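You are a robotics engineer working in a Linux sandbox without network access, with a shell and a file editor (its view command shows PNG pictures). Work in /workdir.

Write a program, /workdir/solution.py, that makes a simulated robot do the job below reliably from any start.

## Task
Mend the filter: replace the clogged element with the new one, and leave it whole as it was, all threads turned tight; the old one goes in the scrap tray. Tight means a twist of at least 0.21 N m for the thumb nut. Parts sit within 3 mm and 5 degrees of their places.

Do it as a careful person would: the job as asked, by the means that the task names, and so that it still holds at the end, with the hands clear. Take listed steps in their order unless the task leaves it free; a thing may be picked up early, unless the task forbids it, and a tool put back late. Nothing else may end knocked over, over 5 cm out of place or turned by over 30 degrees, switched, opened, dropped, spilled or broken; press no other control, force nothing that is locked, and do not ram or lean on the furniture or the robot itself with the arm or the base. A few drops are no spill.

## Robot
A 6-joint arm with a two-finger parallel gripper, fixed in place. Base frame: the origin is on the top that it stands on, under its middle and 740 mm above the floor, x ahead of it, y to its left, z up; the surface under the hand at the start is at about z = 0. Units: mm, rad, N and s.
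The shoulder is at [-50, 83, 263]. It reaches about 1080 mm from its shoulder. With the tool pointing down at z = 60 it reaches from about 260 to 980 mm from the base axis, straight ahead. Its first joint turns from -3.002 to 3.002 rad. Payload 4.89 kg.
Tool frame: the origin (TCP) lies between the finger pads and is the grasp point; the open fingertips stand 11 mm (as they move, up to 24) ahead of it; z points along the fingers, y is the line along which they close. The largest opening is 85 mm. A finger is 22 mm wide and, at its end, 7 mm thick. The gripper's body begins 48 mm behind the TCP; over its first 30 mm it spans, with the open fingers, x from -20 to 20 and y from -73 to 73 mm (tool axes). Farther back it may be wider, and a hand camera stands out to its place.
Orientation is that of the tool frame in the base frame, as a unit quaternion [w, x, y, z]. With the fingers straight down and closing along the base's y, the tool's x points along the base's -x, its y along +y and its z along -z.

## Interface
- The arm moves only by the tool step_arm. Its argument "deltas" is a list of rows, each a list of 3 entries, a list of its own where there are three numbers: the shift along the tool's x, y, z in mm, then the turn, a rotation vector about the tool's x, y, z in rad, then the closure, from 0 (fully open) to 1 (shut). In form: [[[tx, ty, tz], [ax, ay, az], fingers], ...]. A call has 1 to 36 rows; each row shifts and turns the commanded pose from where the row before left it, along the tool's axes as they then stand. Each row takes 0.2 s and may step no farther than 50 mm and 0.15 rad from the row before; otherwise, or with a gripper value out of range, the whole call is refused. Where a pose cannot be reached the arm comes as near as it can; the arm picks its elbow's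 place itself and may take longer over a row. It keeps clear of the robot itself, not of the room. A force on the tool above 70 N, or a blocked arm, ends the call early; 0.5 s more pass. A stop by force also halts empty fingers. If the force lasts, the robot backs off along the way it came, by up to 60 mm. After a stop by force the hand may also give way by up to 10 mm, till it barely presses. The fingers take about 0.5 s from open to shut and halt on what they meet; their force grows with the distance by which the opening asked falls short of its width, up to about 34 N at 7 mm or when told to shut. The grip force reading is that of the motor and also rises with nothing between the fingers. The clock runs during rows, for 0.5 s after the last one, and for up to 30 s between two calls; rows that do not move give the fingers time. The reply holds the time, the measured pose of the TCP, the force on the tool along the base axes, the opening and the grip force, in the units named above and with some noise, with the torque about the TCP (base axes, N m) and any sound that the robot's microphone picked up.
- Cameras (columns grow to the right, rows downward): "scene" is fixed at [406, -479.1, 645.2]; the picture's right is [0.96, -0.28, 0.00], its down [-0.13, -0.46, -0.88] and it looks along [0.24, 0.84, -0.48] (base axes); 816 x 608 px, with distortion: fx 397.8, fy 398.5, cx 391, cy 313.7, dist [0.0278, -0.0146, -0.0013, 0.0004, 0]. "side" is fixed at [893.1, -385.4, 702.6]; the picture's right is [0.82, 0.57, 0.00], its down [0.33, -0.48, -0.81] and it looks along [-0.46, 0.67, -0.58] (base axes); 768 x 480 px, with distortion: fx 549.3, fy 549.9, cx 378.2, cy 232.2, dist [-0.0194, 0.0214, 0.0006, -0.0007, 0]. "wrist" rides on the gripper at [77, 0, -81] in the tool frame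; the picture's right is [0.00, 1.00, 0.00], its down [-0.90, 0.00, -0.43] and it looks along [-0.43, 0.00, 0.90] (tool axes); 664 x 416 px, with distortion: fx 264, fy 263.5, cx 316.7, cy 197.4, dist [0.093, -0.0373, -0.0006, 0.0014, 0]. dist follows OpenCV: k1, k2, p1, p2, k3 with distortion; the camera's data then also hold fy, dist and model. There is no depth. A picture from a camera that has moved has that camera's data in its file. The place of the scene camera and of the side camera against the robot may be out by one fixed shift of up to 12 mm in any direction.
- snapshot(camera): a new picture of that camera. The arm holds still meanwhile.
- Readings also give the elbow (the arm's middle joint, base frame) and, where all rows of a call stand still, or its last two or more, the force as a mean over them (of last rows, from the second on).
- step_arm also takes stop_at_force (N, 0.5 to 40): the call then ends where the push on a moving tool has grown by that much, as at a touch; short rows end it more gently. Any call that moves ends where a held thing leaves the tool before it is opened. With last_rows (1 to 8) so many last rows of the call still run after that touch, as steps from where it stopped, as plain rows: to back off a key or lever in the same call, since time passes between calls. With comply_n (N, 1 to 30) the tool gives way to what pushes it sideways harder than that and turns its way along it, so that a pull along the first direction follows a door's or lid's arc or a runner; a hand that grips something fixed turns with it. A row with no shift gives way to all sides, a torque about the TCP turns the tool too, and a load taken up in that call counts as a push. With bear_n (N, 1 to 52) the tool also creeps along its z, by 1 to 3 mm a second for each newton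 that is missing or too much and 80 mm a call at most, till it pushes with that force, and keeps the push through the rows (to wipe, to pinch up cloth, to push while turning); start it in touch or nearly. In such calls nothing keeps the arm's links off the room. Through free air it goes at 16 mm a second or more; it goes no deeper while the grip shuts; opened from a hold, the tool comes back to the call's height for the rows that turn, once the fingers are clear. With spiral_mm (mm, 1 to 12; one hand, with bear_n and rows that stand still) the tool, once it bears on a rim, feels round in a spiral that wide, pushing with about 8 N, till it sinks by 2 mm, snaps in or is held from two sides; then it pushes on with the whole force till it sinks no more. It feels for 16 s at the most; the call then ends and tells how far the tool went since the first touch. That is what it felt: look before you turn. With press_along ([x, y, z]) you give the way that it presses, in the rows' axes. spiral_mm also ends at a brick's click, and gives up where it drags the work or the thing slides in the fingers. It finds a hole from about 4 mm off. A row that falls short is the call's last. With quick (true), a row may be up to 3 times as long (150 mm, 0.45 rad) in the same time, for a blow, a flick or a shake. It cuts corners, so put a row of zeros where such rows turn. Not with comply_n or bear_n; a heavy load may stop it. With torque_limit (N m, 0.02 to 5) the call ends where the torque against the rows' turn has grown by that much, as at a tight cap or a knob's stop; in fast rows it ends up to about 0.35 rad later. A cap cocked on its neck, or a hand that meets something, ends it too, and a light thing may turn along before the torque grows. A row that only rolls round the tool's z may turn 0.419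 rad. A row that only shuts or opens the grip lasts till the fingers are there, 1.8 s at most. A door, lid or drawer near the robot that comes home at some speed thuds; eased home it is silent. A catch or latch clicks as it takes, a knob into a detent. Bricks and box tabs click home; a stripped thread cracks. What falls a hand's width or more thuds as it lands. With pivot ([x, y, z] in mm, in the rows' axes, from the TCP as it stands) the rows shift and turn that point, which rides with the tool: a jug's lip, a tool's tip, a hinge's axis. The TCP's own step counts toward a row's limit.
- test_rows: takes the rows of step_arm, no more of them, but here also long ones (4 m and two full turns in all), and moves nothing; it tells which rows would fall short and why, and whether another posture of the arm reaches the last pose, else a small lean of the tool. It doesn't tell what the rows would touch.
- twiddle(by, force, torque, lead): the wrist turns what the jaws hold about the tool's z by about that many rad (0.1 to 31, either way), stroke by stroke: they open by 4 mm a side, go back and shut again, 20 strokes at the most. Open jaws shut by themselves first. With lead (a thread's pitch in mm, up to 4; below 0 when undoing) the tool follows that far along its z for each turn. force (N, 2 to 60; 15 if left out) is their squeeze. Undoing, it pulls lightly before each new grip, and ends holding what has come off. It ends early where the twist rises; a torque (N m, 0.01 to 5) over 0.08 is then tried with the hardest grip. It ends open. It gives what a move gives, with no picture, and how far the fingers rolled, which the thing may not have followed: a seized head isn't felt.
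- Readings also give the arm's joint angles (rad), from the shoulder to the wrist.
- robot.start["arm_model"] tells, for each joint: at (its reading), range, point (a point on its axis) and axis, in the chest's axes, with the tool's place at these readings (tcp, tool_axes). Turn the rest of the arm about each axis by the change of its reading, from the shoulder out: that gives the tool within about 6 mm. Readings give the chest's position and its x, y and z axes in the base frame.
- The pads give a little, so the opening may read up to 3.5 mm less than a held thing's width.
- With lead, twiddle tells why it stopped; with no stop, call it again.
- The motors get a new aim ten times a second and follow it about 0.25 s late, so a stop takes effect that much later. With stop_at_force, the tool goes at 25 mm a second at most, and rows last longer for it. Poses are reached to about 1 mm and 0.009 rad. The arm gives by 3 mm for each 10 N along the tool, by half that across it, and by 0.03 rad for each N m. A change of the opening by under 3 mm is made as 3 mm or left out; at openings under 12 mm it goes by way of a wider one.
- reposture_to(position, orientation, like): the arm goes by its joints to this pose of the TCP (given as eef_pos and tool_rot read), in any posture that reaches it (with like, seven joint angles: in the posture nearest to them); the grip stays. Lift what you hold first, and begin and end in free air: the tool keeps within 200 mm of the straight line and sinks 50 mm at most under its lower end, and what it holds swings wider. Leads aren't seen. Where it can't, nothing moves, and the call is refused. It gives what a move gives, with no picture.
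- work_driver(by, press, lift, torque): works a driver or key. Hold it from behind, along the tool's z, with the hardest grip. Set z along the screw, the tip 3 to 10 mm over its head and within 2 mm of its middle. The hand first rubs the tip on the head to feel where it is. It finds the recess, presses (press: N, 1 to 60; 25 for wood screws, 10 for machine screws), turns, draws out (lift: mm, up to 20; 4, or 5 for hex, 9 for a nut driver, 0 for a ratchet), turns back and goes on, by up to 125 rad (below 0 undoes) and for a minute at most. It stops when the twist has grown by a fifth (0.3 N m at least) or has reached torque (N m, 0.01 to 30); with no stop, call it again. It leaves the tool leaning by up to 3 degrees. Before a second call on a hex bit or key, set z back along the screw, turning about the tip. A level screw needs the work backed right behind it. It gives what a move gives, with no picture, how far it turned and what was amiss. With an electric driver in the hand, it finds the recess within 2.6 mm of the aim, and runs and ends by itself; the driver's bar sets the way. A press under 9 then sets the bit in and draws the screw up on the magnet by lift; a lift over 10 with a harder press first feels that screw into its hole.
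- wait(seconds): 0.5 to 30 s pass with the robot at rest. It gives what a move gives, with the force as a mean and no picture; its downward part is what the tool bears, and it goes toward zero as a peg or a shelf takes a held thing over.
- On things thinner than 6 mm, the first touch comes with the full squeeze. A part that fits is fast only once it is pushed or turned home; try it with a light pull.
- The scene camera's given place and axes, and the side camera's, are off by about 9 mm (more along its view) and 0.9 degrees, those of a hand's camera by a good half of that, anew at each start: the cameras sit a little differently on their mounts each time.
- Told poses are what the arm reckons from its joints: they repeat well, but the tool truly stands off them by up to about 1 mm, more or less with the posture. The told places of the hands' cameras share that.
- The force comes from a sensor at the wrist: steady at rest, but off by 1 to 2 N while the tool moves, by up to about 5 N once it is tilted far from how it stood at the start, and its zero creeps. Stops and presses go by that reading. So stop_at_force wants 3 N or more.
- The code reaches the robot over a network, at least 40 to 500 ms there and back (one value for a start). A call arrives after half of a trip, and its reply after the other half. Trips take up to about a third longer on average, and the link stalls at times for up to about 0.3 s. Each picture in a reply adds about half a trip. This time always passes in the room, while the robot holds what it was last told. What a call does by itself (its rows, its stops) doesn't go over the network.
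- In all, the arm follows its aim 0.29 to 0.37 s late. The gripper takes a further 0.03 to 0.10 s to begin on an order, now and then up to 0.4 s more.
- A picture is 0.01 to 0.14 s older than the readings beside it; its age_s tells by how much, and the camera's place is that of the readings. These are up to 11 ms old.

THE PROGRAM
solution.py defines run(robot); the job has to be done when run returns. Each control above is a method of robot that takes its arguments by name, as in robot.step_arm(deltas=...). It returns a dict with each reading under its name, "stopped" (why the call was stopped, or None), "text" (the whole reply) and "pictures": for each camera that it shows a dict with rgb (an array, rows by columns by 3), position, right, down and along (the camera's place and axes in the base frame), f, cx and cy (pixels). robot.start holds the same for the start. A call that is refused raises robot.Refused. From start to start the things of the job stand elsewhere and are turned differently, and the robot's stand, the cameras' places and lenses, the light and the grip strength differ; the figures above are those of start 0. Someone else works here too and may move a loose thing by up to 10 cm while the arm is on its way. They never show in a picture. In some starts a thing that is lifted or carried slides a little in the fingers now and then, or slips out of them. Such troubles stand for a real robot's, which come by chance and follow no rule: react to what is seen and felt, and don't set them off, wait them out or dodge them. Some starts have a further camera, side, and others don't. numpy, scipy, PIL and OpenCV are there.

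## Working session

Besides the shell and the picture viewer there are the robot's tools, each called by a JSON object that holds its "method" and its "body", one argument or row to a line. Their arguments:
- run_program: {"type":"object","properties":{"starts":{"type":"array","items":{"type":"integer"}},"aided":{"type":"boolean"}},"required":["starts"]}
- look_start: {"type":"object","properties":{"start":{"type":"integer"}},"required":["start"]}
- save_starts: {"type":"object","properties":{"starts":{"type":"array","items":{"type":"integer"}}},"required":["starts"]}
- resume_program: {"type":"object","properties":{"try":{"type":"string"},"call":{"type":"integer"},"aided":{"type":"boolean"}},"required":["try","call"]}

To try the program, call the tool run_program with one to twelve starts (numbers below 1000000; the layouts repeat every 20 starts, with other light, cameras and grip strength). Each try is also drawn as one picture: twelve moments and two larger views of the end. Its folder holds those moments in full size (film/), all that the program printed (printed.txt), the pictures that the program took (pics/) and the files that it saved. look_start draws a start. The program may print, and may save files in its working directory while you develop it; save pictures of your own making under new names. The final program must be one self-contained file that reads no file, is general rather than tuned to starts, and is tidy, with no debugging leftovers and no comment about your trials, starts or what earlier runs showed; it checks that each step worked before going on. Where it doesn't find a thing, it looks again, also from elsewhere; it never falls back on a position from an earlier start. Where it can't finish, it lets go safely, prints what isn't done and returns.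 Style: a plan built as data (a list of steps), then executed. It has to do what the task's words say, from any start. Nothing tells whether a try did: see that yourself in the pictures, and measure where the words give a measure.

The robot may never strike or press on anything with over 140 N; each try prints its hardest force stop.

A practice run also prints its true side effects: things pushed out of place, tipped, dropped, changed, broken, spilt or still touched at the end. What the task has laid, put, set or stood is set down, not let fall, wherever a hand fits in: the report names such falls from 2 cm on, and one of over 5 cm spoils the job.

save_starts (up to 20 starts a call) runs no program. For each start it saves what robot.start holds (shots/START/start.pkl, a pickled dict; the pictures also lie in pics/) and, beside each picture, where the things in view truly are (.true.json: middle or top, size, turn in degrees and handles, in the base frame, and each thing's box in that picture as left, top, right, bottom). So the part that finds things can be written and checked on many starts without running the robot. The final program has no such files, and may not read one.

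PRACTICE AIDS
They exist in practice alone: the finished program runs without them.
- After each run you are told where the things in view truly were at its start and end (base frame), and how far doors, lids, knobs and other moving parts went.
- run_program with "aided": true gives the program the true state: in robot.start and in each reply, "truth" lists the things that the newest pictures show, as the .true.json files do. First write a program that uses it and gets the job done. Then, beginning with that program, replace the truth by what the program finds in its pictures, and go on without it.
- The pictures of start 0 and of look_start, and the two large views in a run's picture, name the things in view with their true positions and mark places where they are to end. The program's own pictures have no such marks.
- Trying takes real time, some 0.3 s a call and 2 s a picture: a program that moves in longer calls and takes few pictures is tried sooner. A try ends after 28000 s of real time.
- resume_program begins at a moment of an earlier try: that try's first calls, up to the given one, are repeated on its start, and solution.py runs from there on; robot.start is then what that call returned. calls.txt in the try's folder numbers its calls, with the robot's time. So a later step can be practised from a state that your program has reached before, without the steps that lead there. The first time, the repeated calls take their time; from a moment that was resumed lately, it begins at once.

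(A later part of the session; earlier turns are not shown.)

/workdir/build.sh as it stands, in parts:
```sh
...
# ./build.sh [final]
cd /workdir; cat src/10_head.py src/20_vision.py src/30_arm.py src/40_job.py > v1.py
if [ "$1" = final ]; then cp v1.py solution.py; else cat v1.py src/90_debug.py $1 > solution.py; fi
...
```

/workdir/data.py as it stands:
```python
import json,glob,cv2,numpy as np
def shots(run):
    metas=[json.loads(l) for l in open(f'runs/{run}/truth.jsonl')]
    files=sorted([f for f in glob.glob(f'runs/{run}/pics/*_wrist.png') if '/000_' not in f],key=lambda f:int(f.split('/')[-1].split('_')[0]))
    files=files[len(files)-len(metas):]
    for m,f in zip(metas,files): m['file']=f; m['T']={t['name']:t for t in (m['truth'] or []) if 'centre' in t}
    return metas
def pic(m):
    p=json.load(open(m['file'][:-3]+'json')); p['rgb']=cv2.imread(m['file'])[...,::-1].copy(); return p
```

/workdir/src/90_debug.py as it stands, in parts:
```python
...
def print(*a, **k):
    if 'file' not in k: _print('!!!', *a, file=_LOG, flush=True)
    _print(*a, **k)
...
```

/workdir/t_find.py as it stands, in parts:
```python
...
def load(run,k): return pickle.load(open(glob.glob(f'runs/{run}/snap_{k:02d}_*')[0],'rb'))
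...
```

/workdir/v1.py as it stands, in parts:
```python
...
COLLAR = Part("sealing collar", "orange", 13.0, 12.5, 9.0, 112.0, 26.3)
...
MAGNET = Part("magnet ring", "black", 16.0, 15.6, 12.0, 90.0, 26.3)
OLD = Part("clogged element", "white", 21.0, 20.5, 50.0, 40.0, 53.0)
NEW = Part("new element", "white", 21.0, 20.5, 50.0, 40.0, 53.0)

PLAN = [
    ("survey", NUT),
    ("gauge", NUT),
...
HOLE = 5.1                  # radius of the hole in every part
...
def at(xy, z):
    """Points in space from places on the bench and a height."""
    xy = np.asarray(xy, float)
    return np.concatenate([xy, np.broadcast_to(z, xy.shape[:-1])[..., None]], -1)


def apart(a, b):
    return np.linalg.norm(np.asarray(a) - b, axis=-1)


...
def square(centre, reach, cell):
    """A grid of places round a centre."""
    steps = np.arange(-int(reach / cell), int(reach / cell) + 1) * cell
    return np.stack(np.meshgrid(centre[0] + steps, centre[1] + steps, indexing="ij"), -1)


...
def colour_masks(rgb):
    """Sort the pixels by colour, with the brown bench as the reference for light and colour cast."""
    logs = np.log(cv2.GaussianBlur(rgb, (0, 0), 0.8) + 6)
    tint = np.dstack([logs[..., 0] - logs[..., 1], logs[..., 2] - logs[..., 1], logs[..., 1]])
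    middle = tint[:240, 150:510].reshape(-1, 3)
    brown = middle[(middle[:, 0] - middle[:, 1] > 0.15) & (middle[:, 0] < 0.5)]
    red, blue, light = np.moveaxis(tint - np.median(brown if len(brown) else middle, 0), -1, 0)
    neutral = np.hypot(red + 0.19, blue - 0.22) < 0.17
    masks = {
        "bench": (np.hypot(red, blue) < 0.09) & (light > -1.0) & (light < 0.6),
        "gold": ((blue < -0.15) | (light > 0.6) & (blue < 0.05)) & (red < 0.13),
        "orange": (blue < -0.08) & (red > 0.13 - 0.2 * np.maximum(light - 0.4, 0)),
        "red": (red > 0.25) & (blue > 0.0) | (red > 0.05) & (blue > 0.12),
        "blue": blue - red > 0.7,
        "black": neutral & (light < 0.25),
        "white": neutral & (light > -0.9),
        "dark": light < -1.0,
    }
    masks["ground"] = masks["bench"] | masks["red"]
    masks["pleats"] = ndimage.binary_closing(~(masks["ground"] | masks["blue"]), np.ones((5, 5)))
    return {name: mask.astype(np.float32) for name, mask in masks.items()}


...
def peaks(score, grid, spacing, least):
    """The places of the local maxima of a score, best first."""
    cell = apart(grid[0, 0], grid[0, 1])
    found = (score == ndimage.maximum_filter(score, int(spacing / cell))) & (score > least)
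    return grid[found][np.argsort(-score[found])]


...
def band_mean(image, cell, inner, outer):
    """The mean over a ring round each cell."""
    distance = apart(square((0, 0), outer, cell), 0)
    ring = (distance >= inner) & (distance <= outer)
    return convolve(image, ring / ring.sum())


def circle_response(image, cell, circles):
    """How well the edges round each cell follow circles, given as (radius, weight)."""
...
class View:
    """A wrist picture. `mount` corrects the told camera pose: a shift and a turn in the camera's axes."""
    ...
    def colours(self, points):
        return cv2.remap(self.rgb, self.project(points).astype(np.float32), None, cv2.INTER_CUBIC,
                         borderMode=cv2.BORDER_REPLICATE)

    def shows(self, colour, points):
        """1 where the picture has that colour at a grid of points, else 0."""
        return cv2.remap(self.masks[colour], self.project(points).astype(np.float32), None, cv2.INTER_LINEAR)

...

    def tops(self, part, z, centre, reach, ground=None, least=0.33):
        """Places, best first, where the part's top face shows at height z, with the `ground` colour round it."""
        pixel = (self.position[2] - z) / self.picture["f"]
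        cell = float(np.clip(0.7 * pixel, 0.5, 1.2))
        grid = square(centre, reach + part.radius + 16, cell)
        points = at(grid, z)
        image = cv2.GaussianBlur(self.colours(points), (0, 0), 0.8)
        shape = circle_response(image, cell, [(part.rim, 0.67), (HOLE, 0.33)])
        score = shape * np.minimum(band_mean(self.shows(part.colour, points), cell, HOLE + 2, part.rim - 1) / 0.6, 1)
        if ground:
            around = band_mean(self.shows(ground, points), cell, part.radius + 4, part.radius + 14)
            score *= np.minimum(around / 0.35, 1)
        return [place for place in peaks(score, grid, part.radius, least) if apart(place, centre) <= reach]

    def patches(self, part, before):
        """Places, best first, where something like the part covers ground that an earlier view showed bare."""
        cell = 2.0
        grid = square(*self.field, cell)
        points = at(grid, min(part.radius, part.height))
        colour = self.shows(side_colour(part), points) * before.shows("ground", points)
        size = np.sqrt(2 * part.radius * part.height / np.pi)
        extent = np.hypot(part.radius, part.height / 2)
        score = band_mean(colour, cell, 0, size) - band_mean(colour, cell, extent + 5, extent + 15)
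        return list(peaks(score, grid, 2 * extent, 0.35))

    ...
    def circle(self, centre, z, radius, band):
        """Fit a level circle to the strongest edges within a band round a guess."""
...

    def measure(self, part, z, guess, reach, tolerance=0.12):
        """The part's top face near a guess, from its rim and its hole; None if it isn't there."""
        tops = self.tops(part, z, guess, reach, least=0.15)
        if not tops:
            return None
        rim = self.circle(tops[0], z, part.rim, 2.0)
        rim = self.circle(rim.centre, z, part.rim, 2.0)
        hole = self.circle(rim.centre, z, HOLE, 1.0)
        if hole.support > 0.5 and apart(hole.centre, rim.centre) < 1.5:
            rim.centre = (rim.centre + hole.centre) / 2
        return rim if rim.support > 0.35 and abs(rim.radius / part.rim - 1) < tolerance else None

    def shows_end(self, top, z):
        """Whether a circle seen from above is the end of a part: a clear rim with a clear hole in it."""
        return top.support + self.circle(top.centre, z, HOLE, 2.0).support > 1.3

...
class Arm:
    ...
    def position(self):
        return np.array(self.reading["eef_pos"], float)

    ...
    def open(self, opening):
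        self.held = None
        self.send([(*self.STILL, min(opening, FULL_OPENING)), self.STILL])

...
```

```bash
cd /workdir; cp v1.py v_old.py; python3 - <<'E'
def sub(f,a,b):
    s=open(f).read(); assert s.count(a)==1,(f,a,s.count(a)); open(f,'w').write(s.replace(a,b))
H,V,A,J='src/10_head.py','src/20_vision.py','src/30_arm.py','src/40_job.py'
s=open(V).read()
a=s.index('    def tops(self'); b=s.index('    def patches(')
s=s[:a]+'''    def roundness(self, part, z, centre, reach):
        """A grid of places, its spacing, and how well a rim and a hole like the part's show round each at height z."""
        pixel = (self.position[2] - z) / self.picture["f"]
        cell = float(np.clip(0.7 * pixel, 0.5, 1.2))
        grid = square(centre, reach + part.radius + 16, cell)
        image = cv2.GaussianBlur(self.colours(at(grid, z)), (0, 0), 0.8)
        score = circle_response(image, cell, [(part.rim, 0.67), (HOLE, 0.33)])
        return grid, cell, score * (apart(grid, centre) <= reach)

    def tops(self, part, z, centre, reach, ground=None):
        """Places, best first, where the part's top face shows at height z, with the `ground` colour round it."""
        grid, cell, score = self.roundness(part, z, centre, reach)
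        face = self.shows(part.colour, at(grid, z))
        if part in SHINY:
            face = np.maximum(face, self.shows("glare", at(grid, z)))
        score *= np.minimum(band_mean(face, cell, HOLE + 2, part.rim - 1) / 0.6, 1)
        if ground:
            around = band_mean(self.shows(ground, at(grid, z)), cell, part.radius + 4, part.radius + 14)
            score *= np.minimum(around / 0.35, 1)
        return list(peaks(score, grid, part.radius, 0.33))

'''+s[b:]
a=s.index('    def measure(self'); b=s.index('    def shows_end(')
s=s[:a]+'''    def measure(self, part, z, guess, reach, tolerance=0.12):
        """The part's top face near a guess, by its shape alone, since it may be in shadow; None if it isn't there."""
        grid, _, score = self.roundness(part, z, guess, reach)
        rims = [self.circle(self.circle(place, z, part.rim, 2.0).centre, z, part.rim, 2.0)
                for place in peaks(score, grid, 6.0, 0.08)[:3]]
        rims = [rim for rim in rims if rim.support > 0.35 and abs(rim.radius / part.rim - 1) < tolerance]
        if not rims:
            return None
        rim = max(rims, key=lambda rim: rim.support)
        hole = self.circle(rim.centre, z, HOLE, 1.0)
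        if hole.support > 0.5 and apart(hole.centre, rim.centre) < 1.5:
            rim.centre = (rim.centre + hole.centre) / 2
        return rim

'''+s[b:]
open(V,'w').write(s)
sub(V,'''        "dark": light < -1.0,
''','''        "dark": light < -1.0,
        "glare": (light > 0.5) | (rgb.max(-1) > 245),
''')
sub(H,'''
PLAN = [''','''SHINY = (NUT, COLLAR, OLD, NEW)

PLAN = [''')
E
./build.sh; cat > t_meas.py <<'E'
import pickle,numpy as np,v_old,glob,os
from v1 import *
from data import *
from multiprocessing import Pool
R=pickle.load(open('marg.pkl','rb')); PARTS={p.name:p for p in [NUT,COLLAR,HOUSING,MAGNET,OLD,NEW]}
def do(run):
    ms=shots(run); M={m['n']:m for m in ms}; mount=np.array(ms[-1]['mount']); out=[]
    for d in R:
        if d['run']!=run or d['ctx'] not in('held','slide','sits_on_stud','park','examine'): continue
        m=M[d['n']]; v=View(pic(m),mount); part=PARTS[d['part']]; t=m['T'][part.name]; z=t['foot_top_z'][1]; c=np.array(t['centre'][:2],float)
        r=v.measure(part,z,c+(1,0.5),dict(examine=25.,sits_on_stud=6.).get(d['ctx'],12.))
        o=dict(d,new=None if r is None else (apart(r.centre,c),r.support),fp=[])
        if d['ctx']=='sits_on_stud':
            for q in (NUT,COLLAR,HOUSING,MAGNET,NEW):
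                if q.seat!=part.seat:
                    r=v.measure(q,q.seat+q.height,c,6.)
                    if r is not None: o['fp'].append((q.name,round(float(apart(r.centre,c)),1),round(r.support,2),round(r.radius/q.rim,2)))
        if d['ctx']=='slide':
            for dz in(-8,8,-16,16):
                r=v.measure(part,z+dz,c,12.)
                if r is not None:
                    h=v.position[2]-z; e=v.position[:2]+(c-v.position[:2])*(h-dz)/h
                    if apart(r.centre,e)>2.5: o['fp'].append((dz,round(float(apart(r.centre,e)),1),round(r.support,2)))
        out.append(o)
    return out
with Pool(2) as P: O=sum(P.map(do,sorted({d['run'] for d in R})),[])
pickle.dump(O,open('meas.pkl','wb'))
np.set_printoptions(precision=2,suppress=True,linewidth=200)
for c in('held','slide','sits_on_stud','park','examine'):
    for p in PARTS:
        k=[o for o in O if o['ctx']==c and o['part']==p]; g=np.array([o['new'] for o in k if o['new']])
        if k: print(f'{c:13}{p:16}',len(k),'none',len(k)-len(g),'err',np.sort(g[:,0])[-3:],'sup',np.sort(g[:,1])[:3],'fp',sum(bool(o['fp']) for o in k),sorted([f for o in k for f in o['fp']],key=lambda f:-f[2])[:3])
E
time python3 t_meas.py
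```

```text
1091 v1.py
held         thumb nut        31 none 0 err [1.81 1.82 2.  ] sup [0.5  0.56 0.56] fp 0 []
held         sealing collar   76 none 0 err [1.33 1.38 1.38] sup [0.59 0.62 0.62] fp 0 []
held         filter housing   80 none 0 err [1.99 2.29 2.44] sup [0.58 0.6  0.61] fp 0 []
held         magnet ring      80 none 0 err [1.6  1.66 1.68] sup [0.58 0.59 0.59] fp 0 []
held         clogged element  45 none 0 err [1.47 1.48 1.55] sup [0.48 0.49 0.5 ] fp 0 []
held         new element      43 none 0 err [1.43 1.56 1.65] sup [0.61 0.64 0.66] fp 0 []
slide        thumb nut        80 none 0 err [2.07 2.3  2.63] sup [0.46 0.47 0.53] fp 79 [(-8, 2.5, np.float64(0.86)), (-8, 2.7, np.float64(0.66)), (-16, 11.1, np.float64(0.62))]
slide        sealing collar   87 none 0 err [1.79 1.8  2.03] sup [0.66 0.68 0.68] fp 79 [(-16, 9.2, np.float64(0.6)), (-16, 9.4, np.float64(0.59)), (-16, 9.0, np.float64(0.59))]
slide        filter housing   87 none 0 err [2.71 2.74 2.76] sup [0.58 0.61 0.62] fp 62 [(-8, 2.9, np.float64(0.54)), (-8, 3.2, np.float64(0.54)), (-8, 3.4, np.float64(0.54))]
slide        magnet ring      88 none 0 err [1.79 1.83 1.86] sup [0.63 0.64 0.66] fp 86 [(8, 3.5, np.float64(0.68)), (-16, 11.2, np.float64(0.66)), (8, 2.6, np.float64(0.61))]
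slide        clogged element  43 none 0 err [1.99 2.01 2.74] sup [0.57 0.58 0.59] fp 41 [(-8, 3.0, np.float64(0.9)), (-8, 2.7, np.float64(0.6)), (8, 3.6, np.float64(0.51))]
slide        new element      39 none 0 err [1.87 1.91 1.98] sup [0.62 0.62 0.63] fp 32 [(8, 2.5, np.float64(0.52)), (8, 4.2, np.float64(0.5)), (8, 3.5, np.float64(0.49))]
sits_on_stud thumb nut        5 none 0 err [1.04 1.06 1.06] sup [0.7  0.71 0.72] fp 5 [('filter housing', 0.4, np.float64(0.71), np.float64(1.0)), ('filter housing', 0.3, np.float64(0.71), np.float64(1.0)), ('filter housing', 0.4, np.float64(0.7), np.float64(1.01))]
sits_on_stud sealing collar   107 none 0 err [1.61 1.7  7.3 ] sup [0.39 0.89 0.89] fp 107 [('filter housing', 0.3, np.float64(0.97), np.float64(1.0)), ('filter housing', 0.4, np.float64(0.97), np.float64(1.01)), ('filter housing', 1.4, np.float64(0.96), np.float64(1.0))]
sits_on_stud filter housing   110 none 0 err [1.66 1.67 1.98] sup [0.79 0.8  0.8 ] fp 89 [('sealing collar', 2.2, np.float64(1.0), np.float64(1.0)), ('sealing collar', 7.9, np.float64(0.47), np.float64(1.09)), ('sealing collar', 8.1, np.float64(0.46), np.float64(1.1))]
sits_on_stud magnet ring      116 none 0 err [1.49 1.52 3.32] sup [0.51 0.52 0.52] fp 116 [('sealing collar', 7.9, np.float64(0.9), np.float64(1.11)), ('sealing collar', 8.3, np.float64(0.89), np.float64(1.11)), ('sealing collar', 7.7, np.float64(0.87), np.float64(1.11))]
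sits_on_stud clogged element  65 none 0 err [1.22 1.24 1.83] sup [0.86 0.86 0.87] fp 30 [('magnet ring', 4.9, np.float64(0.56), np.float64(1.08)), ('magnet ring', 5.9, np.float64(0.53), np.float64(1.07)), ('magnet ring', 5.2, np.float64(0.51), np.float64(1.08))]
sits_on_stud new element      50 none 0 err [1.67 1.72 1.81] sup [0.88 0.89 0.89] fp 16 [('magnet ring', 5.0, np.float64(0.43), np.float64(1.07)), ('magnet ring', 5.7, np.float64(0.42), np.float64(1.01)), ('magnet ring', 3.5, np.float64(0.41), np.float64(1.08))]
park         thumb nut        57 none 0 err [1.81 1.83 1.83] sup [0.86 0.88 0.92] fp 0 []
park         sealing collar   56 none 0 err [1.6  1.64 1.76] sup [1. 1. 1.] fp 0 []
park         filter housing   56 none 0 err [1.65 1.66 1.84] sup [0.82 0.83 0.86] fp 0 []
park         magnet ring      56 none 0 err [1.88 1.92 2.12] sup [0.74 0.77 0.77] fp 0 []
examine      thumb nut        39 none 0 err [1.38 1.44 1.46] sup [0.99 0.99 0.99] fp 0 []
examine      sealing collar   37 none 0 err [1.34 1.38 1.59] sup [1. 1. 1.] fp 0 []
examine      filter housing   54 none 0 err [1.44 1.57 1.59] sup [0.94 0.98 0.98] fp 0 []
examine      magnet ring      40 none 0 err [1.23 1.28 1.52] sup [0.62 0.68 0.73] fp 0 []
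examine      clogged element  1 none 0 err [0.69] sup [1.] fp 0 []
examine      new element      47 none 0 err [1.36 1.37 1.46] sup [1. 1. 1.] fp 0 []
real	1m15.800s
user	2m22.816s
sys	0m2.405s
```

```bash
cd /workdir; cat > t_meas2.py <<'E'
import pickle,numpy as np,glob,os
from v1 import *
from data import *
from multiprocessing import Pool
R=pickle.load(open('marg.pkl','rb')); PARTS={p.name:p for p in [NUT,COLLAR,HOUSING,MAGNET,OLD,NEW]}
def cands(v,part,z,guess,reach,true):
    grid,_,score=v.roundness(part,z,guess,reach); out=[]
    for place in peaks(score,grid,6.0,0.08)[:3]:
        s=score.reshape(-1)[apart(grid.reshape(-1,2),place).argmin()]
        rim=v.circle(v.circle(place,z,part.rim,2.0).centre,z,part.rim,2.0); hole=v.circle(rim.centre,z,HOLE,1.0)
        out.append((apart(rim.centre,true),s,rim.support,hole.support,rim.radius/part.rim,apart(hole.centre,rim.centre)))
    return out
def do(run):
    ms=shots(run); M={m['n']:m for m in ms}; mount=np.array(ms[-1]['mount']); out=[]
    for d in R:
        if d['run']!=run or d['ctx'] not in('held','slide','sits_on_stud'): continue
        m=M[d['n']]; v=View(pic(m),mount); part=PARTS[d['part']]; t=m['T'][part.name]; z=t['foot_top_z'][1]; c=np.array(t['centre'][:2],float)
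        o=dict(d,c=cands(v,part,z,c+(1,.5),6. if d['ctx']=='sits_on_stud' else 12.,c))
        if d['ctx']=='sits_on_stud' and part in(OLD,NEW,HOUSING):
            q=COLLAR if part is HOUSING else MAGNET
            if q.name not in m['T'] or apart(m['T'][q.name]['centre'][:2],c)>10: o['absent']=cands(v,q,q.seat+q.height,c,6.,c)
        out.append(o)
    return out
with Pool(2) as P: O=sum(P.map(do,sorted({d['run'] for d in R})),[])
pickle.dump(O,open('meas2.pkl','wb'))
E
time python3 t_meas2.py; cat > t_meas3.py <<'E'
import pickle,numpy as np
O=pickle.load(open('meas2.pkl','rb'))
np.set_printoptions(precision=2,suppress=True,linewidth=200)
ok=lambda c:c[2]>0.35 and abs(c[4]-1)<0.12
keys=dict(score=lambda c:c[1],sup=lambda c:c[2],both=lambda c:c[2]+c[3],prod=lambda c:c[1]*c[2])
for name,key in keys.items():
    bad=[];margin=[]
    for o in O:
        cs=[c for c in o['c'] if ok(c)]; t=[c for c in cs if c[0]<2.9]; f=[c for c in cs if c[0]>=2.9]
        if not t: bad.append((o['run'],o['n'],'none')); continue
        if f: margin.append((max(map(key,t))/max(map(key,f)),o['run'],o['n'],o['ctx'],o['part']))
    print(name,bad,[(round(float(m[0]),2),*m[3:]) for m in sorted(margin)[:6]])
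for ctx in('held','slide','sits_on_stud'):
  for p in sorted({o['part'] for o in O}):
    t=np.array([min(o['c']) for o in O if o['ctx']==ctx and o['part']==p and min(o['c'])[0]<2.9])
    if len(t): print(ctx,p,'hole sup',np.sort(t[:,3])[:3],'sum',np.sort(t[:,2]+t[:,3])[:3],'off',np.sort(t[:,5])[-3:])
a=np.array(sorted([c for o in O for c in o.get('absent',[]) if ok(c)]))
print(a[:8])
E
python3 t_meas3.py
```

```text
score [('015_start11', 240, 'none'), ('018_start19', 476, 'none')] [(1.21, 'held', 'sealing collar'), (1.31, 'held', 'sealing collar'), (1.32, 'held', 'sealing collar'), (1.36, 'held', 'sealing collar'), (1.37, 'held', 'magnet ring'), (1.4, 'held', 'sealing collar')]
sup [('015_start11', 240, 'none'), ('018_start19', 476, 'none')] [(1.14, 'held', 'thumb nut'), (1.14, 'slide', 'thumb nut'), (1.2, 'held', 'thumb nut'), (1.24, 'slide', 'thumb nut'), (1.25, 'held', 'thumb nut'), (1.3, 'held', 'magnet ring')]
both [('015_start11', 240, 'none'), ('018_start19', 476, 'none')] [(1.03, 'held', 'sealing collar'), (1.24, 'held', 'filter housing'), (1.24, 'slide', 'sealing collar'), (1.27, 'held', 'magnet ring'), (1.32, 'slide', 'filter housing'), (1.32, 'held', 'sealing collar')]
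prod [('015_start11', 240, 'none'), ('018_start19', 476, 'none')] [(1.75, 'held', 'thumb nut'), (1.89, 'held', 'thumb nut'), (1.99, 'held', 'sealing collar'), (2.0, 'held', 'sealing collar'), (2.05, 'held', 'thumb nut'), (2.11, 'held', 'magnet ring')]
held clogged element hole sup [0.5  0.52 0.56] sum [0.98 1.08 1.11] off [0.65 0.65 0.67]
held filter housing hole sup [0.39 0.41 0.41] sum [1.04 1.06 1.08] off [0.95 1.08 1.2 ]
held magnet ring hole sup [0.48 0.48 0.54] sum [1.09 1.24 1.24] off [0.77 0.78 0.93]
held new element hole sup [0.82 0.83 0.86] sum [1.44 1.53 1.54] off [0.66 0.67 0.7 ]
held sealing collar hole sup [0.43 0.52 0.58] sum [1.02 1.14 1.26] off [0.88 0.91 0.91]
held thumb nut hole sup [0.72 0.8  0.86] sum [1.46 1.47 1.47] off [0.8  0.8  0.81]
slide clogged element hole sup [0.83 0.86 0.86] sum [1.42 1.53 1.54] off [0.5  0.62 0.69]
slide filter housing hole sup [0.49 0.49 0.5 ] sum [1.19 1.21 1.23] off [1.09 1.15 1.19]
slide magnet ring hole sup [0.56 0.64 0.64] sum [1.26 1.34 1.36] off [0.66 0.74 0.81]
slide new element hole sup [0.76 0.78 0.79] sum [1.47 1.48 1.52] off [0.61 0.62 0.7 ]
slide sealing collar hole sup [0.54 0.6  0.6 ] sum [1.26 1.32 1.33] off [0.5  0.62 0.67]
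slide thumb nut hole sup [0.52 0.53 0.54] sum [1.3  1.3  1.31] off [0.55 0.57 0.58]
sits_on_stud clogged element hole sup [0.79 0.8  0.8 ] sum [1.67 1.68 1.7 ] off [0.44 0.46 0.48]
sits_on_stud filter housing hole sup [0.47 0.48 0.59] sum [1.38 1.39 1.44] off [0.73 0.73 0.74]
sits_on_stud magnet ring hole sup [0.61 0.72 0.72] sum [1.13 1.24 1.34] off [0.93 1.11 1.14]
sits_on_stud new element hole sup [0.78 0.78 0.78] sum [1.67 1.68 1.69] off [0.36 0.36 0.39]
sits_on_stud sealing collar hole sup [0.5  0.58 0.59] sum [1.46 1.54 1.56] off [0.58 0.62 0.72]
sits_on_stud thumb nut hole sup [1. 1. 1.] sum [1.7  1.71 1.72] off [0.22 0.4  0.46]
[[0.78 0.09 0.36 0.54 1.02 0.16]
 [1.14 0.1  0.38 0.54 0.9  0.41]
 [1.23 0.09 0.39 0.51 1.01 0.88]
 [1.3  0.09 0.36 0.62 0.93 0.33]
 [1.34 0.08 0.37 0.41 1.06 0.49]
 [1.37 0.1  0.36 0.68 0.96 0.68]
 [1.39 0.12 0.39 0.7  0.92 0.41]
 [1.83 0.18 0.41 0.61 0.92 0.14]]
real	0m38.706s
user	1m12.565s
sys	0m2.273s
```

```bash
cd /workdir && cat build.sh && wc -l src/*
```

```text
#!/bin/sh
# ./build.sh [final]
cd /workdir; cat src/10_head.py src/20_vision.py src/30_arm.py src/40_job.py > v1.py
if [ "$1" = final ]; then cp v1.py solution.py; else cat v1.py src/90_debug.py $1 > solution.py; fi
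python3 -m py_compile solution.py && wc -l v1.py
  122 src/10_head.py
  268 src/20_vision.py
  136 src/30_arm.py
  565 src/40_job.py
   62 src/90_debug.py
   35 src/x_drop.py
   42 src/x_inject.py
   38 src/x_reach.py
 1268 total
```

```bash
cd /workdir && cat src/10_head.py src/20_vision.py
```

```text
"""Replace the clogged element of a bolted-down filter.

The filter is a stack of round parts on an upright stud. The program finds it with the wrist camera,
takes it apart, puts the old element in the scrap tray and builds it up again round the new one.
Lengths are in mm, angles in rad; heights are measured from the bench.
"""
from dataclasses import dataclass, replace

import cv2
import numpy as np
from scipy import ndimage
from scipy.optimize import least_squares, minimize
from scipy.spatial.transform import Rotation


@dataclass(frozen=True)
class Part:
    name: str
    colour: str
    radius: float
    rim: float      # radius of its top face
    height: float
    seat: float     # height of its foot when it has been slid down the stud
    grip: float     # height of the TCP over its foot when it is held
    step: float = 0.0   # radius of the step in its underside; 0 if its ends are alike


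NUT = Part("thumb nut", "gold", 16.0, 15.2, 17.0, 128.5, 26.5, step=9.7)
COLLAR = Part("sealing collar", "orange", 13.0, 12.5, 9.0, 112.0, 26.3)
HOUSING = Part("filter housing", "blue", 29.0, 28.5, 78.0, 34.0, 71.0, step=23.5)
MAGNET = Part("magnet ring", "black", 16.0, 15.6, 12.0, 90.0, 26.3)
OLD = Part("clogged element", "white", 21.0, 20.5, 50.0, 40.0, 53.0)
NEW = Part("new element", "white", 21.0, 20.5, 50.0, 40.0, 53.0)
SHINY = (NUT, COLLAR, OLD, NEW)

PLAN = [
    ("survey", NUT),
    ("gauge", NUT),
    ("unscrew", NUT),
    ("park", NUT),
    ("park", COLLAR),
    ("park", HOUSING),
    ("park", MAGNET),
    ("scrap", OLD),
    ("fit", NEW),
    ("fit", MAGNET),
    ("fit", HOUSING),
    ("fit", COLLAR),
    ("fit", NUT),
    ("screw_down", NUT),
    ("tighten", NUT),
    ("inspect", NUT),
]

HOLE = 5.1                  # radius of the hole in every part
BASE_TOP = 34.0
STUD_TOP = 133.5
THREAD = 8.0                # the nut's way from the start of the thread to the collar
LEAD = 1.25 / (2 * np.pi)   # the nut's way for each rad
NUT_TOP = NUT.seat - THREAD + NUT.height
TIGHT = 0.21                # N m
TRAY_FLOOR, TRAY_RIM, TRAY_SIZE = 4.0, 30.0, (130.0, 100.0)

FULL_OPENING = 85.3
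CAMERA = np.array([77.0, 0.0, -81.0])
HALF_PAD = 11.0
REACH = (195.0, 1070.0)     # from the base axis, with the hand leaning as LEANS says
LEANS = {195: 0.85, 220: 0.68, 250: 0.5, 310: 0.3, 365: 0.0, 950: 0.0, 1070: -0.58}
QUARTER_TURN = (0.96, -0.61)    # the hand's lean before and after it
TURNING_REACH = (540.0, 710.0)  # where the arm reaches both of these leans
WRIST_END = 3.05
STROKE = 2.7                # the wrist rolls between minus and plus this angle
HOVER = 185.0               # a TCP height at which the empty hand clears the filter
SURVEY_HEIGHT = 400.0
SURVEY_POINTS = [(440, 80), (260, -40), (260, 220), (580, 280), (760, 100), (600, -90)]
TRIES = 6


class Trouble(Exception):
    """A step cannot be done."""


class Setback(Exception):
    """An attempt failed in a way that another attempt may mend."""


def at(xy, z):
    """Points in space from places on the bench and a height."""
    xy = np.asarray(xy, float)
    return np.concatenate([xy, np.broadcast_to(z, xy.shape[:-1])[..., None]], -1)


def apart(a, b):
    return np.linalg.norm(np.asarray(a) - b, axis=-1)


def compass(count):
    angles = np.arange(count) * 2 * np.pi / count
    return np.stack([np.cos(angles), np.sin(angles)], -1)


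def square(centre, reach, cell):
    """A grid of places round a centre."""
    steps = np.arange(-int(reach / cell), int(reach / cell) + 1) * cell
    return np.stack(np.meshgrid(centre[0] + steps, centre[1] + steps, indexing="ij"), -1)


def pointing_down(yaw=0.0, lean=0.0):
    """The tool's axes, turned about the vertical and leant about the line along which the fingers close."""
    return Rotation.from_euler("ZY", [yaw, np.pi + lean]).as_matrix()


def lean_at(place):
    """The lean with which the hand gets down to the bench at a place."""
    return np.interp(np.linalg.norm(place), list(LEANS), list(LEANS.values()))


def fingertips(opening):
    """How far the fingertips stand ahead of the TCP."""
    return np.interp(opening, [30, 42, 58, FULL_OPENING], [24.3, 23.0, 20.0, 11.0])


# ---------------------------------------------------------------- seeing

def colour_masks(rgb):
    """Sort the pixels by colour, with the brown bench as the reference for light and colour cast."""
    logs = np.log(cv2.GaussianBlur(rgb, (0, 0), 0.8) + 6)
    tint = np.dstack([logs[..., 0] - logs[..., 1], logs[..., 2] - logs[..., 1], logs[..., 1]])
    middle = tint[:240, 150:510].reshape(-1, 3)
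    brown = middle[(middle[:, 0] - middle[:, 1] > 0.15) & (middle[:, 0] < 0.5)]
    red, blue, light = np.moveaxis(tint - np.median(brown if len(brown) else middle, 0), -1, 0)
    neutral = np.hypot(red + 0.19, blue - 0.22) < 0.17
    masks = {
        "bench": (np.hypot(red, blue) < 0.09) & (light > -1.0) & (light < 0.6),
        "gold": ((blue < -0.15) | (light > 0.6) & (blue < 0.05)) & (red < 0.13),
        "orange": (blue < -0.08) & (red > 0.13 - 0.2 * np.maximum(light - 0.4, 0)),
        "red": (red > 0.25) & (blue > 0.0) | (red > 0.05) & (blue > 0.12),
        "blue": blue - red > 0.7,
        "black": neutral & (light < 0.25),
        "white": neutral & (light > -0.9),
        "dark": light < -1.0,
        "glare": (light > 0.5) | (rgb.max(-1) > 245),
    }
    masks["ground"] = masks["bench"] | masks["red"]
    masks["pleats"] = ndimage.binary_closing(~(masks["ground"] | masks["blue"]), np.ones((5, 5)))
    return {name: mask.astype(np.float32) for name, mask in masks.items()}


def side_colour(part):
    """The elements are pleated between their end caps; the other parts are of one colour."""
    return "pleats" if part in (OLD, NEW) else part.colour


def peaks(score, grid, spacing, least):
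    """The places of the local maxima of a score, best first."""
    cell = apart(grid[0, 0], grid[0, 1])
    found = (score == ndimage.maximum_filter(score, int(spacing / cell))) & (score > least)
    return grid[found][np.argsort(-score[found])]


def convolve(image, kernel):
    return cv2.filter2D(image, -1, kernel.astype(np.float32), borderType=cv2.BORDER_CONSTANT)


def band_mean(image, cell, inner, outer):
    """The mean over a ring round each cell."""
    distance = apart(square((0, 0), outer, cell), 0)
    ring = (distance >= inner) & (distance <= outer)
    return convolve(image, ring / ring.sum())


def circle_response(image, cell, circles):
    """How well the edges round each cell follow circles, given as (radius, weight)."""
    dx = cv2.Sobel(image, cv2.CV_32F, 0, 1) / 8
    dy = cv2.Sobel(image, cv2.CV_32F, 1, 0) / 8
    power = (dx * dx + dy * dy).sum(-1)
    size = 2 * round(2.0 / cell) + 1
    scale = (cv2.dilate(power, np.ones((size, size), np.uint8)) + power) / 2 + (2.0 * cell) ** 2
    along, across = (dx * dx - dy * dy).sum(-1) / scale, (2 * dx * dy).sum(-1) / scale
    total = 0.0
    for radius, weight in circles:
        grid = square((0, 0), radius + 4, cell)
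        ring = np.exp(-0.5 * ((apart(grid, 0) - radius) / max(0.8, cell)) ** 2)
        ring *= weight / ring.sum()
        double = 2 * np.arctan2(grid[..., 1], grid[..., 0])
        total = total + convolve(along, ring * np.cos(double)) + convolve(across, ring * np.sin(double))
    return total


@dataclass
class Circle:
    centre: np.ndarray
    radius: float
    support: float      # the share of the circle along which an edge was seen


class View:
    """A wrist picture. `mount` corrects the told camera pose: a shift and a turn in the camera's axes."""

    def __init__(self, picture, mount):
        self.picture = picture
        self.rgb = picture["rgb"].astype(np.float32)
        self.masks = colour_masks(self.rgb)
        self.remount(mount)

    def remount(self, mount):
        axes = np.array([self.picture[key] for key in ("right", "down", "along")]).T
        self.position = np.array(self.picture["position"]) + axes @ mount[:3]
        self.axes = axes @ Rotation.from_rotvec(mount[3:]).as_matrix()

    @property
    def field(self):
        """The middle and the half width of the part of the bench that is worth searching."""
        return self.position[:2] + (80, 0), 330.0

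    def project(self, points):
        lens = self.picture
        local = (np.asarray(points) - self.position) @ self.axes
        x, y = np.moveaxis(local[..., :2] / np.maximum(local[..., 2:], 1.0), -1, 0)
        k1, k2, p1, p2, k3 = lens.get("dist", np.zeros(5))
        r2 = np.minimum(x * x + y * y, 2.5)
        gain = 1 + r2 * (k1 + r2 * (k2 + r2 * k3))
        u = x * gain + 2 * p1 * x * y + p2 * (r2 + 2 * x * x)
        v = y * gain + 2 * p2 * x * y + p1 * (r2 + 2 * y * y)
        return np.stack([lens["cx"] + lens["f"] * u, lens["cy"] + lens.get("fy", lens["f"]) * v], -1)

    def colours(self, points):
        return cv2.remap(self.rgb, self.project(points).astype(np.float32), None, cv2.INTER_CUBIC,
                         borderMode=cv2.BORDER_REPLICATE)

    def shows(self, colour, points):
        """1 where the picture has that colour at a grid of points, else 0."""
        return cv2.remap(self.masks[colour], self.project(points).astype(np.float32), None, cv2.INTER_LINEAR)

    def pixel_size(self, point):
        return apart(self.position, point) / self.picture["f"]

    def roundness(self, part, z, centre, reach):
        """A grid of places, its spacing, and how well a rim and a hole like the part's show round each at height z."""
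        pixel = (self.position[2] - z) / self.picture["f"]
        cell = float(np.clip(0.7 * pixel, 0.5, 1.2))
        grid = square(centre, reach + part.radius + 16, cell)
        image = cv2.GaussianBlur(self.colours(at(grid, z)), (0, 0), 0.8)
        score = circle_response(image, cell, [(part.rim, 0.67), (HOLE, 0.33)])
        return grid, cell, score * (apart(grid, centre) <= reach)

    def tops(self, part, z, centre, reach, ground=None):
        """Places, best first, where the part's top face shows at height z, with the `ground` colour round it."""
        grid, cell, score = self.roundness(part, z, centre, reach)
        face = self.shows(part.colour, at(grid, z))
        if part in SHINY:
            face = np.maximum(face, self.shows("glare", at(grid, z)))
        score *= np.minimum(band_mean(face, cell, HOLE + 2, part.rim - 1) / 0.6, 1)
        if ground:
            around = band_mean(self.shows(ground, at(grid, z)), cell, part.radius + 4, part.radius + 14)
            score *= np.minimum(around / 0.35, 1)
        return list(peaks(score, grid, part.radius, 0.33))

    def patches(self, part, before):
        """Places, best first, where something like the part covers ground that an earlier view showed bare."""
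        cell = 2.0
        grid = square(*self.field, cell)
        points = at(grid, min(part.radius, part.height))
        colour = self.shows(side_colour(part), points) * before.shows("ground", points)
        size = np.sqrt(2 * part.radius * part.height / np.pi)
        extent = np.hypot(part.radius, part.height / 2)
        score = band_mean(colour, cell, 0, size) - band_mean(colour, cell, extent + 5, extent + 15)
        return list(peaks(score, grid, 2 * extent, 0.35))

    def overlap(self, part, place, angle):
        """How well the outline of the part, lying on its side in this direction, matches its colour."""
        axis = np.array([np.cos(angle), np.sin(angle), 0.0])
        ring = compass(16) @ np.array([[-axis[1], axis[0], 0.0], [0.0, 0.0, 1.0]])
        middle = at(place, part.radius)
        corner = np.round(self.project(middle)).astype(int) - 90
        colour = cv2.getRectSubPix(self.masks[side_colour(part)], (181, 181), tuple(map(float, corner + 90)))
        filled = []
        for margin in (0.0, 5.0):
            ends = [middle + ring * (part.radius + margin) + axis * side * (part.height / 2 + margin) for side in (-1, 1)]
            outline = cv2.convexHull(np.round((self.project(np.concatenate(ends)) - corner) * 16).astype(np.int32))
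            filled.append(cv2.fillConvexPoly(np.zeros((181, 181), np.uint8), outline, 1, shift=4) > 0)
        return colour[filled[0]].mean() - colour[filled[1] & ~filled[0]].mean()

    def circle(self, centre, z, radius, band):
        """Fit a level circle to the strongest edges within a band round a guess."""
        rays = compass(90)
        pixel = self.pixel_size(at(centre, z))
        radii = np.arange(radius - band - pixel, radius + band + pixel, pixel / 4)
        profiles = self.colours(at(centre + rays[:, None] * radii[None, :, None], z))
        slope = np.linalg.norm(ndimage.gaussian_filter1d(profiles, 2.5, axis=1, order=1, mode="nearest"), axis=-1)
        best = slope[:, 3:-3].argmax(1) + 3
        before, peak, after = (slope[np.arange(len(rays)), best + i] for i in (-1, 0, 1))
        seen = (peak >= before) & (peak >= after) & (peak > 0.5)
        edge = radii[best] + seen * pixel / 8 * (before - after) / np.minimum(before - 2 * peak + after, -1e-6)
        design = np.c_[rays, np.ones(len(rays))]
        fit = np.array([0.0, 0.0, np.median(edge)])
        for spread in (3, 2, 1, 1, 0.6, 0.6, 0.6):
            weight = seen / (1 + ((edge - design @ fit) / (spread * pixel)) ** 2) + 1e-5
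            fit = np.linalg.lstsq(design * weight[:, None], edge * weight, rcond=None)[0]
        support = np.mean(seen & (abs(edge - design @ fit) < max(0.8 * pixel, 0.5)))
        return Circle(centre + fit[:2], fit[2], support)

    def measure(self, part, z, guess, reach, tolerance=0.12):
        """The part's top face near a guess, by its shape alone, since it may be in shadow; None if it isn't there."""
        grid, _, score = self.roundness(part, z, guess, reach)
        rims = [self.circle(self.circle(place, z, part.rim, 2.0).centre, z, part.rim, 2.0)
                for place in peaks(score, grid, 6.0, 0.08)[:3]]
        rims = [rim for rim in rims if rim.support > 0.35 and abs(rim.radius / part.rim - 1) < tolerance]
        if not rims:
            return None
        rim = max(rims, key=lambda rim: rim.support)
        hole = self.circle(rim.centre, z, HOLE, 1.0)
        if hole.support > 0.5 and apart(hole.centre, rim.centre) < 1.5:
            rim.centre = (rim.centre + hole.centre) / 2
        return rim

    def shows_end(self, top, z):
        """Whether a circle seen from above is the end of a part: a clear rim with a clear hole in it."""
        return top.support + self.circle(top.centre, z, HOLE, 2.0).support > 1.3

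    def upside_down(self, part, place, z):
        """Whether the step in a part's underside shows, as a dark ring."""
        radii = part.step + np.array([-3.0, 0.0, 3.0])
        rings = self.colours(at(place + radii[:, None, None] * compass(48), z))
        inner, ring, outer = np.log(np.maximum(rings, 0) + 6).mean((1, 2))
        return part.step > 0 and ring - (inner + outer) / 2 < -0.07

    def element(self, place, foot):
        """Which element stands at a place, by the shade of its pleats."""
        facing = (self.position[:2] - place) / apart(self.position[:2], place)
        pleats = at(np.tile(place + facing * NEW.rim, (20, 1)), foot + np.linspace(0.3, 0.8, 20) * NEW.height)
        return OLD if self.shows("dark", pleats[None]).mean() > 0.5 else NEW

    def floor(self, part, place):
        """The height of what a part rests on: the tray or the bench."""
        around = at(place + compass(24) * (part.radius + 10), TRAY_FLOOR)
        return TRAY_FLOOR if self.shows("red", around[None]).mean() > 0.4 else 0.0

    def tray(self):
        """The middle of the scrap tray, if most of it shows; else None."""
        cell = 2.0
        grid = square(self.field[0], 450, cell)
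        red = (self.shows("red", at(grid, TRAY_RIM)) > 0.5).astype(np.uint8)
        red = cv2.morphologyEx(red, cv2.MORPH_CLOSE, np.ones((5, 5), np.uint8))
        outlines = cv2.findContours(red, cv2.RETR_EXTERNAL, cv2.CHAIN_APPROX_SIMPLE)[0]
        for outline in sorted(outlines, key=cv2.contourArea, reverse=True)[:3]:
            corners = grid[0, 0] + cv2.boxPoints(cv2.minAreaRect(outline))[:, ::-1] * cell
            ratios = np.sort(apart(corners[1:3], corners[:2]))[::-1] / TRAY_SIZE
            if np.all((ratios > 0.85) & (ratios < 1.3)):
                return corners.mean(0)
        return None


def fit_lying(views, part, guess):
    """The (place, direction, match) of a part that lies on its side near a guess."""
    def mismatch(pose):
        return -np.mean([view.overlap(part, pose[:2], pose[2]) for view in views])

    starts = [np.r_[place, angle] for place in square(guess, 8, 4.0).reshape(-1, 2)
              for angle in np.arange(12) * np.pi / 12]
    start = min(starts, key=mismatch)
    best = minimize(mismatch, start, method="Nelder-Mead",
                    options={"initial_simplex": start + np.vstack([np.zeros(3), np.diag([3, 3, 0.2])]), "maxfev": 150})
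    return best.x[:2], (best.x[2] + np.pi / 2) % np.pi - np.pi / 2, -best.fun


def calibrate(views, centre, mount):
    """Solve for the camera's mount and the filter's axis from views of the tight nut: (mount, axis, views used)."""
    sightings = []
    for view in views:
        view.remount(mount)
        top = view.measure(NUT, NUT_TOP, centre, 25.0, tolerance=0.2)
        if top is not None:
            overhead = apart(view.position[:2], centre) < 30
            spread = top.radius / (view.position[2] - NUT_TOP) if overhead else None
            sightings.append((view, view.project(at(top.centre, NUT_TOP)), spread))

    def errors(unknown):
        terms = [unknown[:3] / 5.0, unknown[3:6] / 0.008]
        for view, pixel, spread in sightings:
            view.remount(unknown[:6])
            terms.append((view.project(at(unknown[6:], NUT_TOP)) - pixel) / 0.3)
            if spread:
                terms.append([(spread * (view.position[2] - NUT_TOP) - NUT.rim) / 0.4])
        return np.concatenate(terms)

    best = least_squares(errors, np.r_[mount, centre], x_scale=[1, 1, 1, 0.005, 0.005, 0.005, 1, 1],
                         loss="soft_l1", f_scale=3.0).x
    return best[:6], best[6:], len(sightings)
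```

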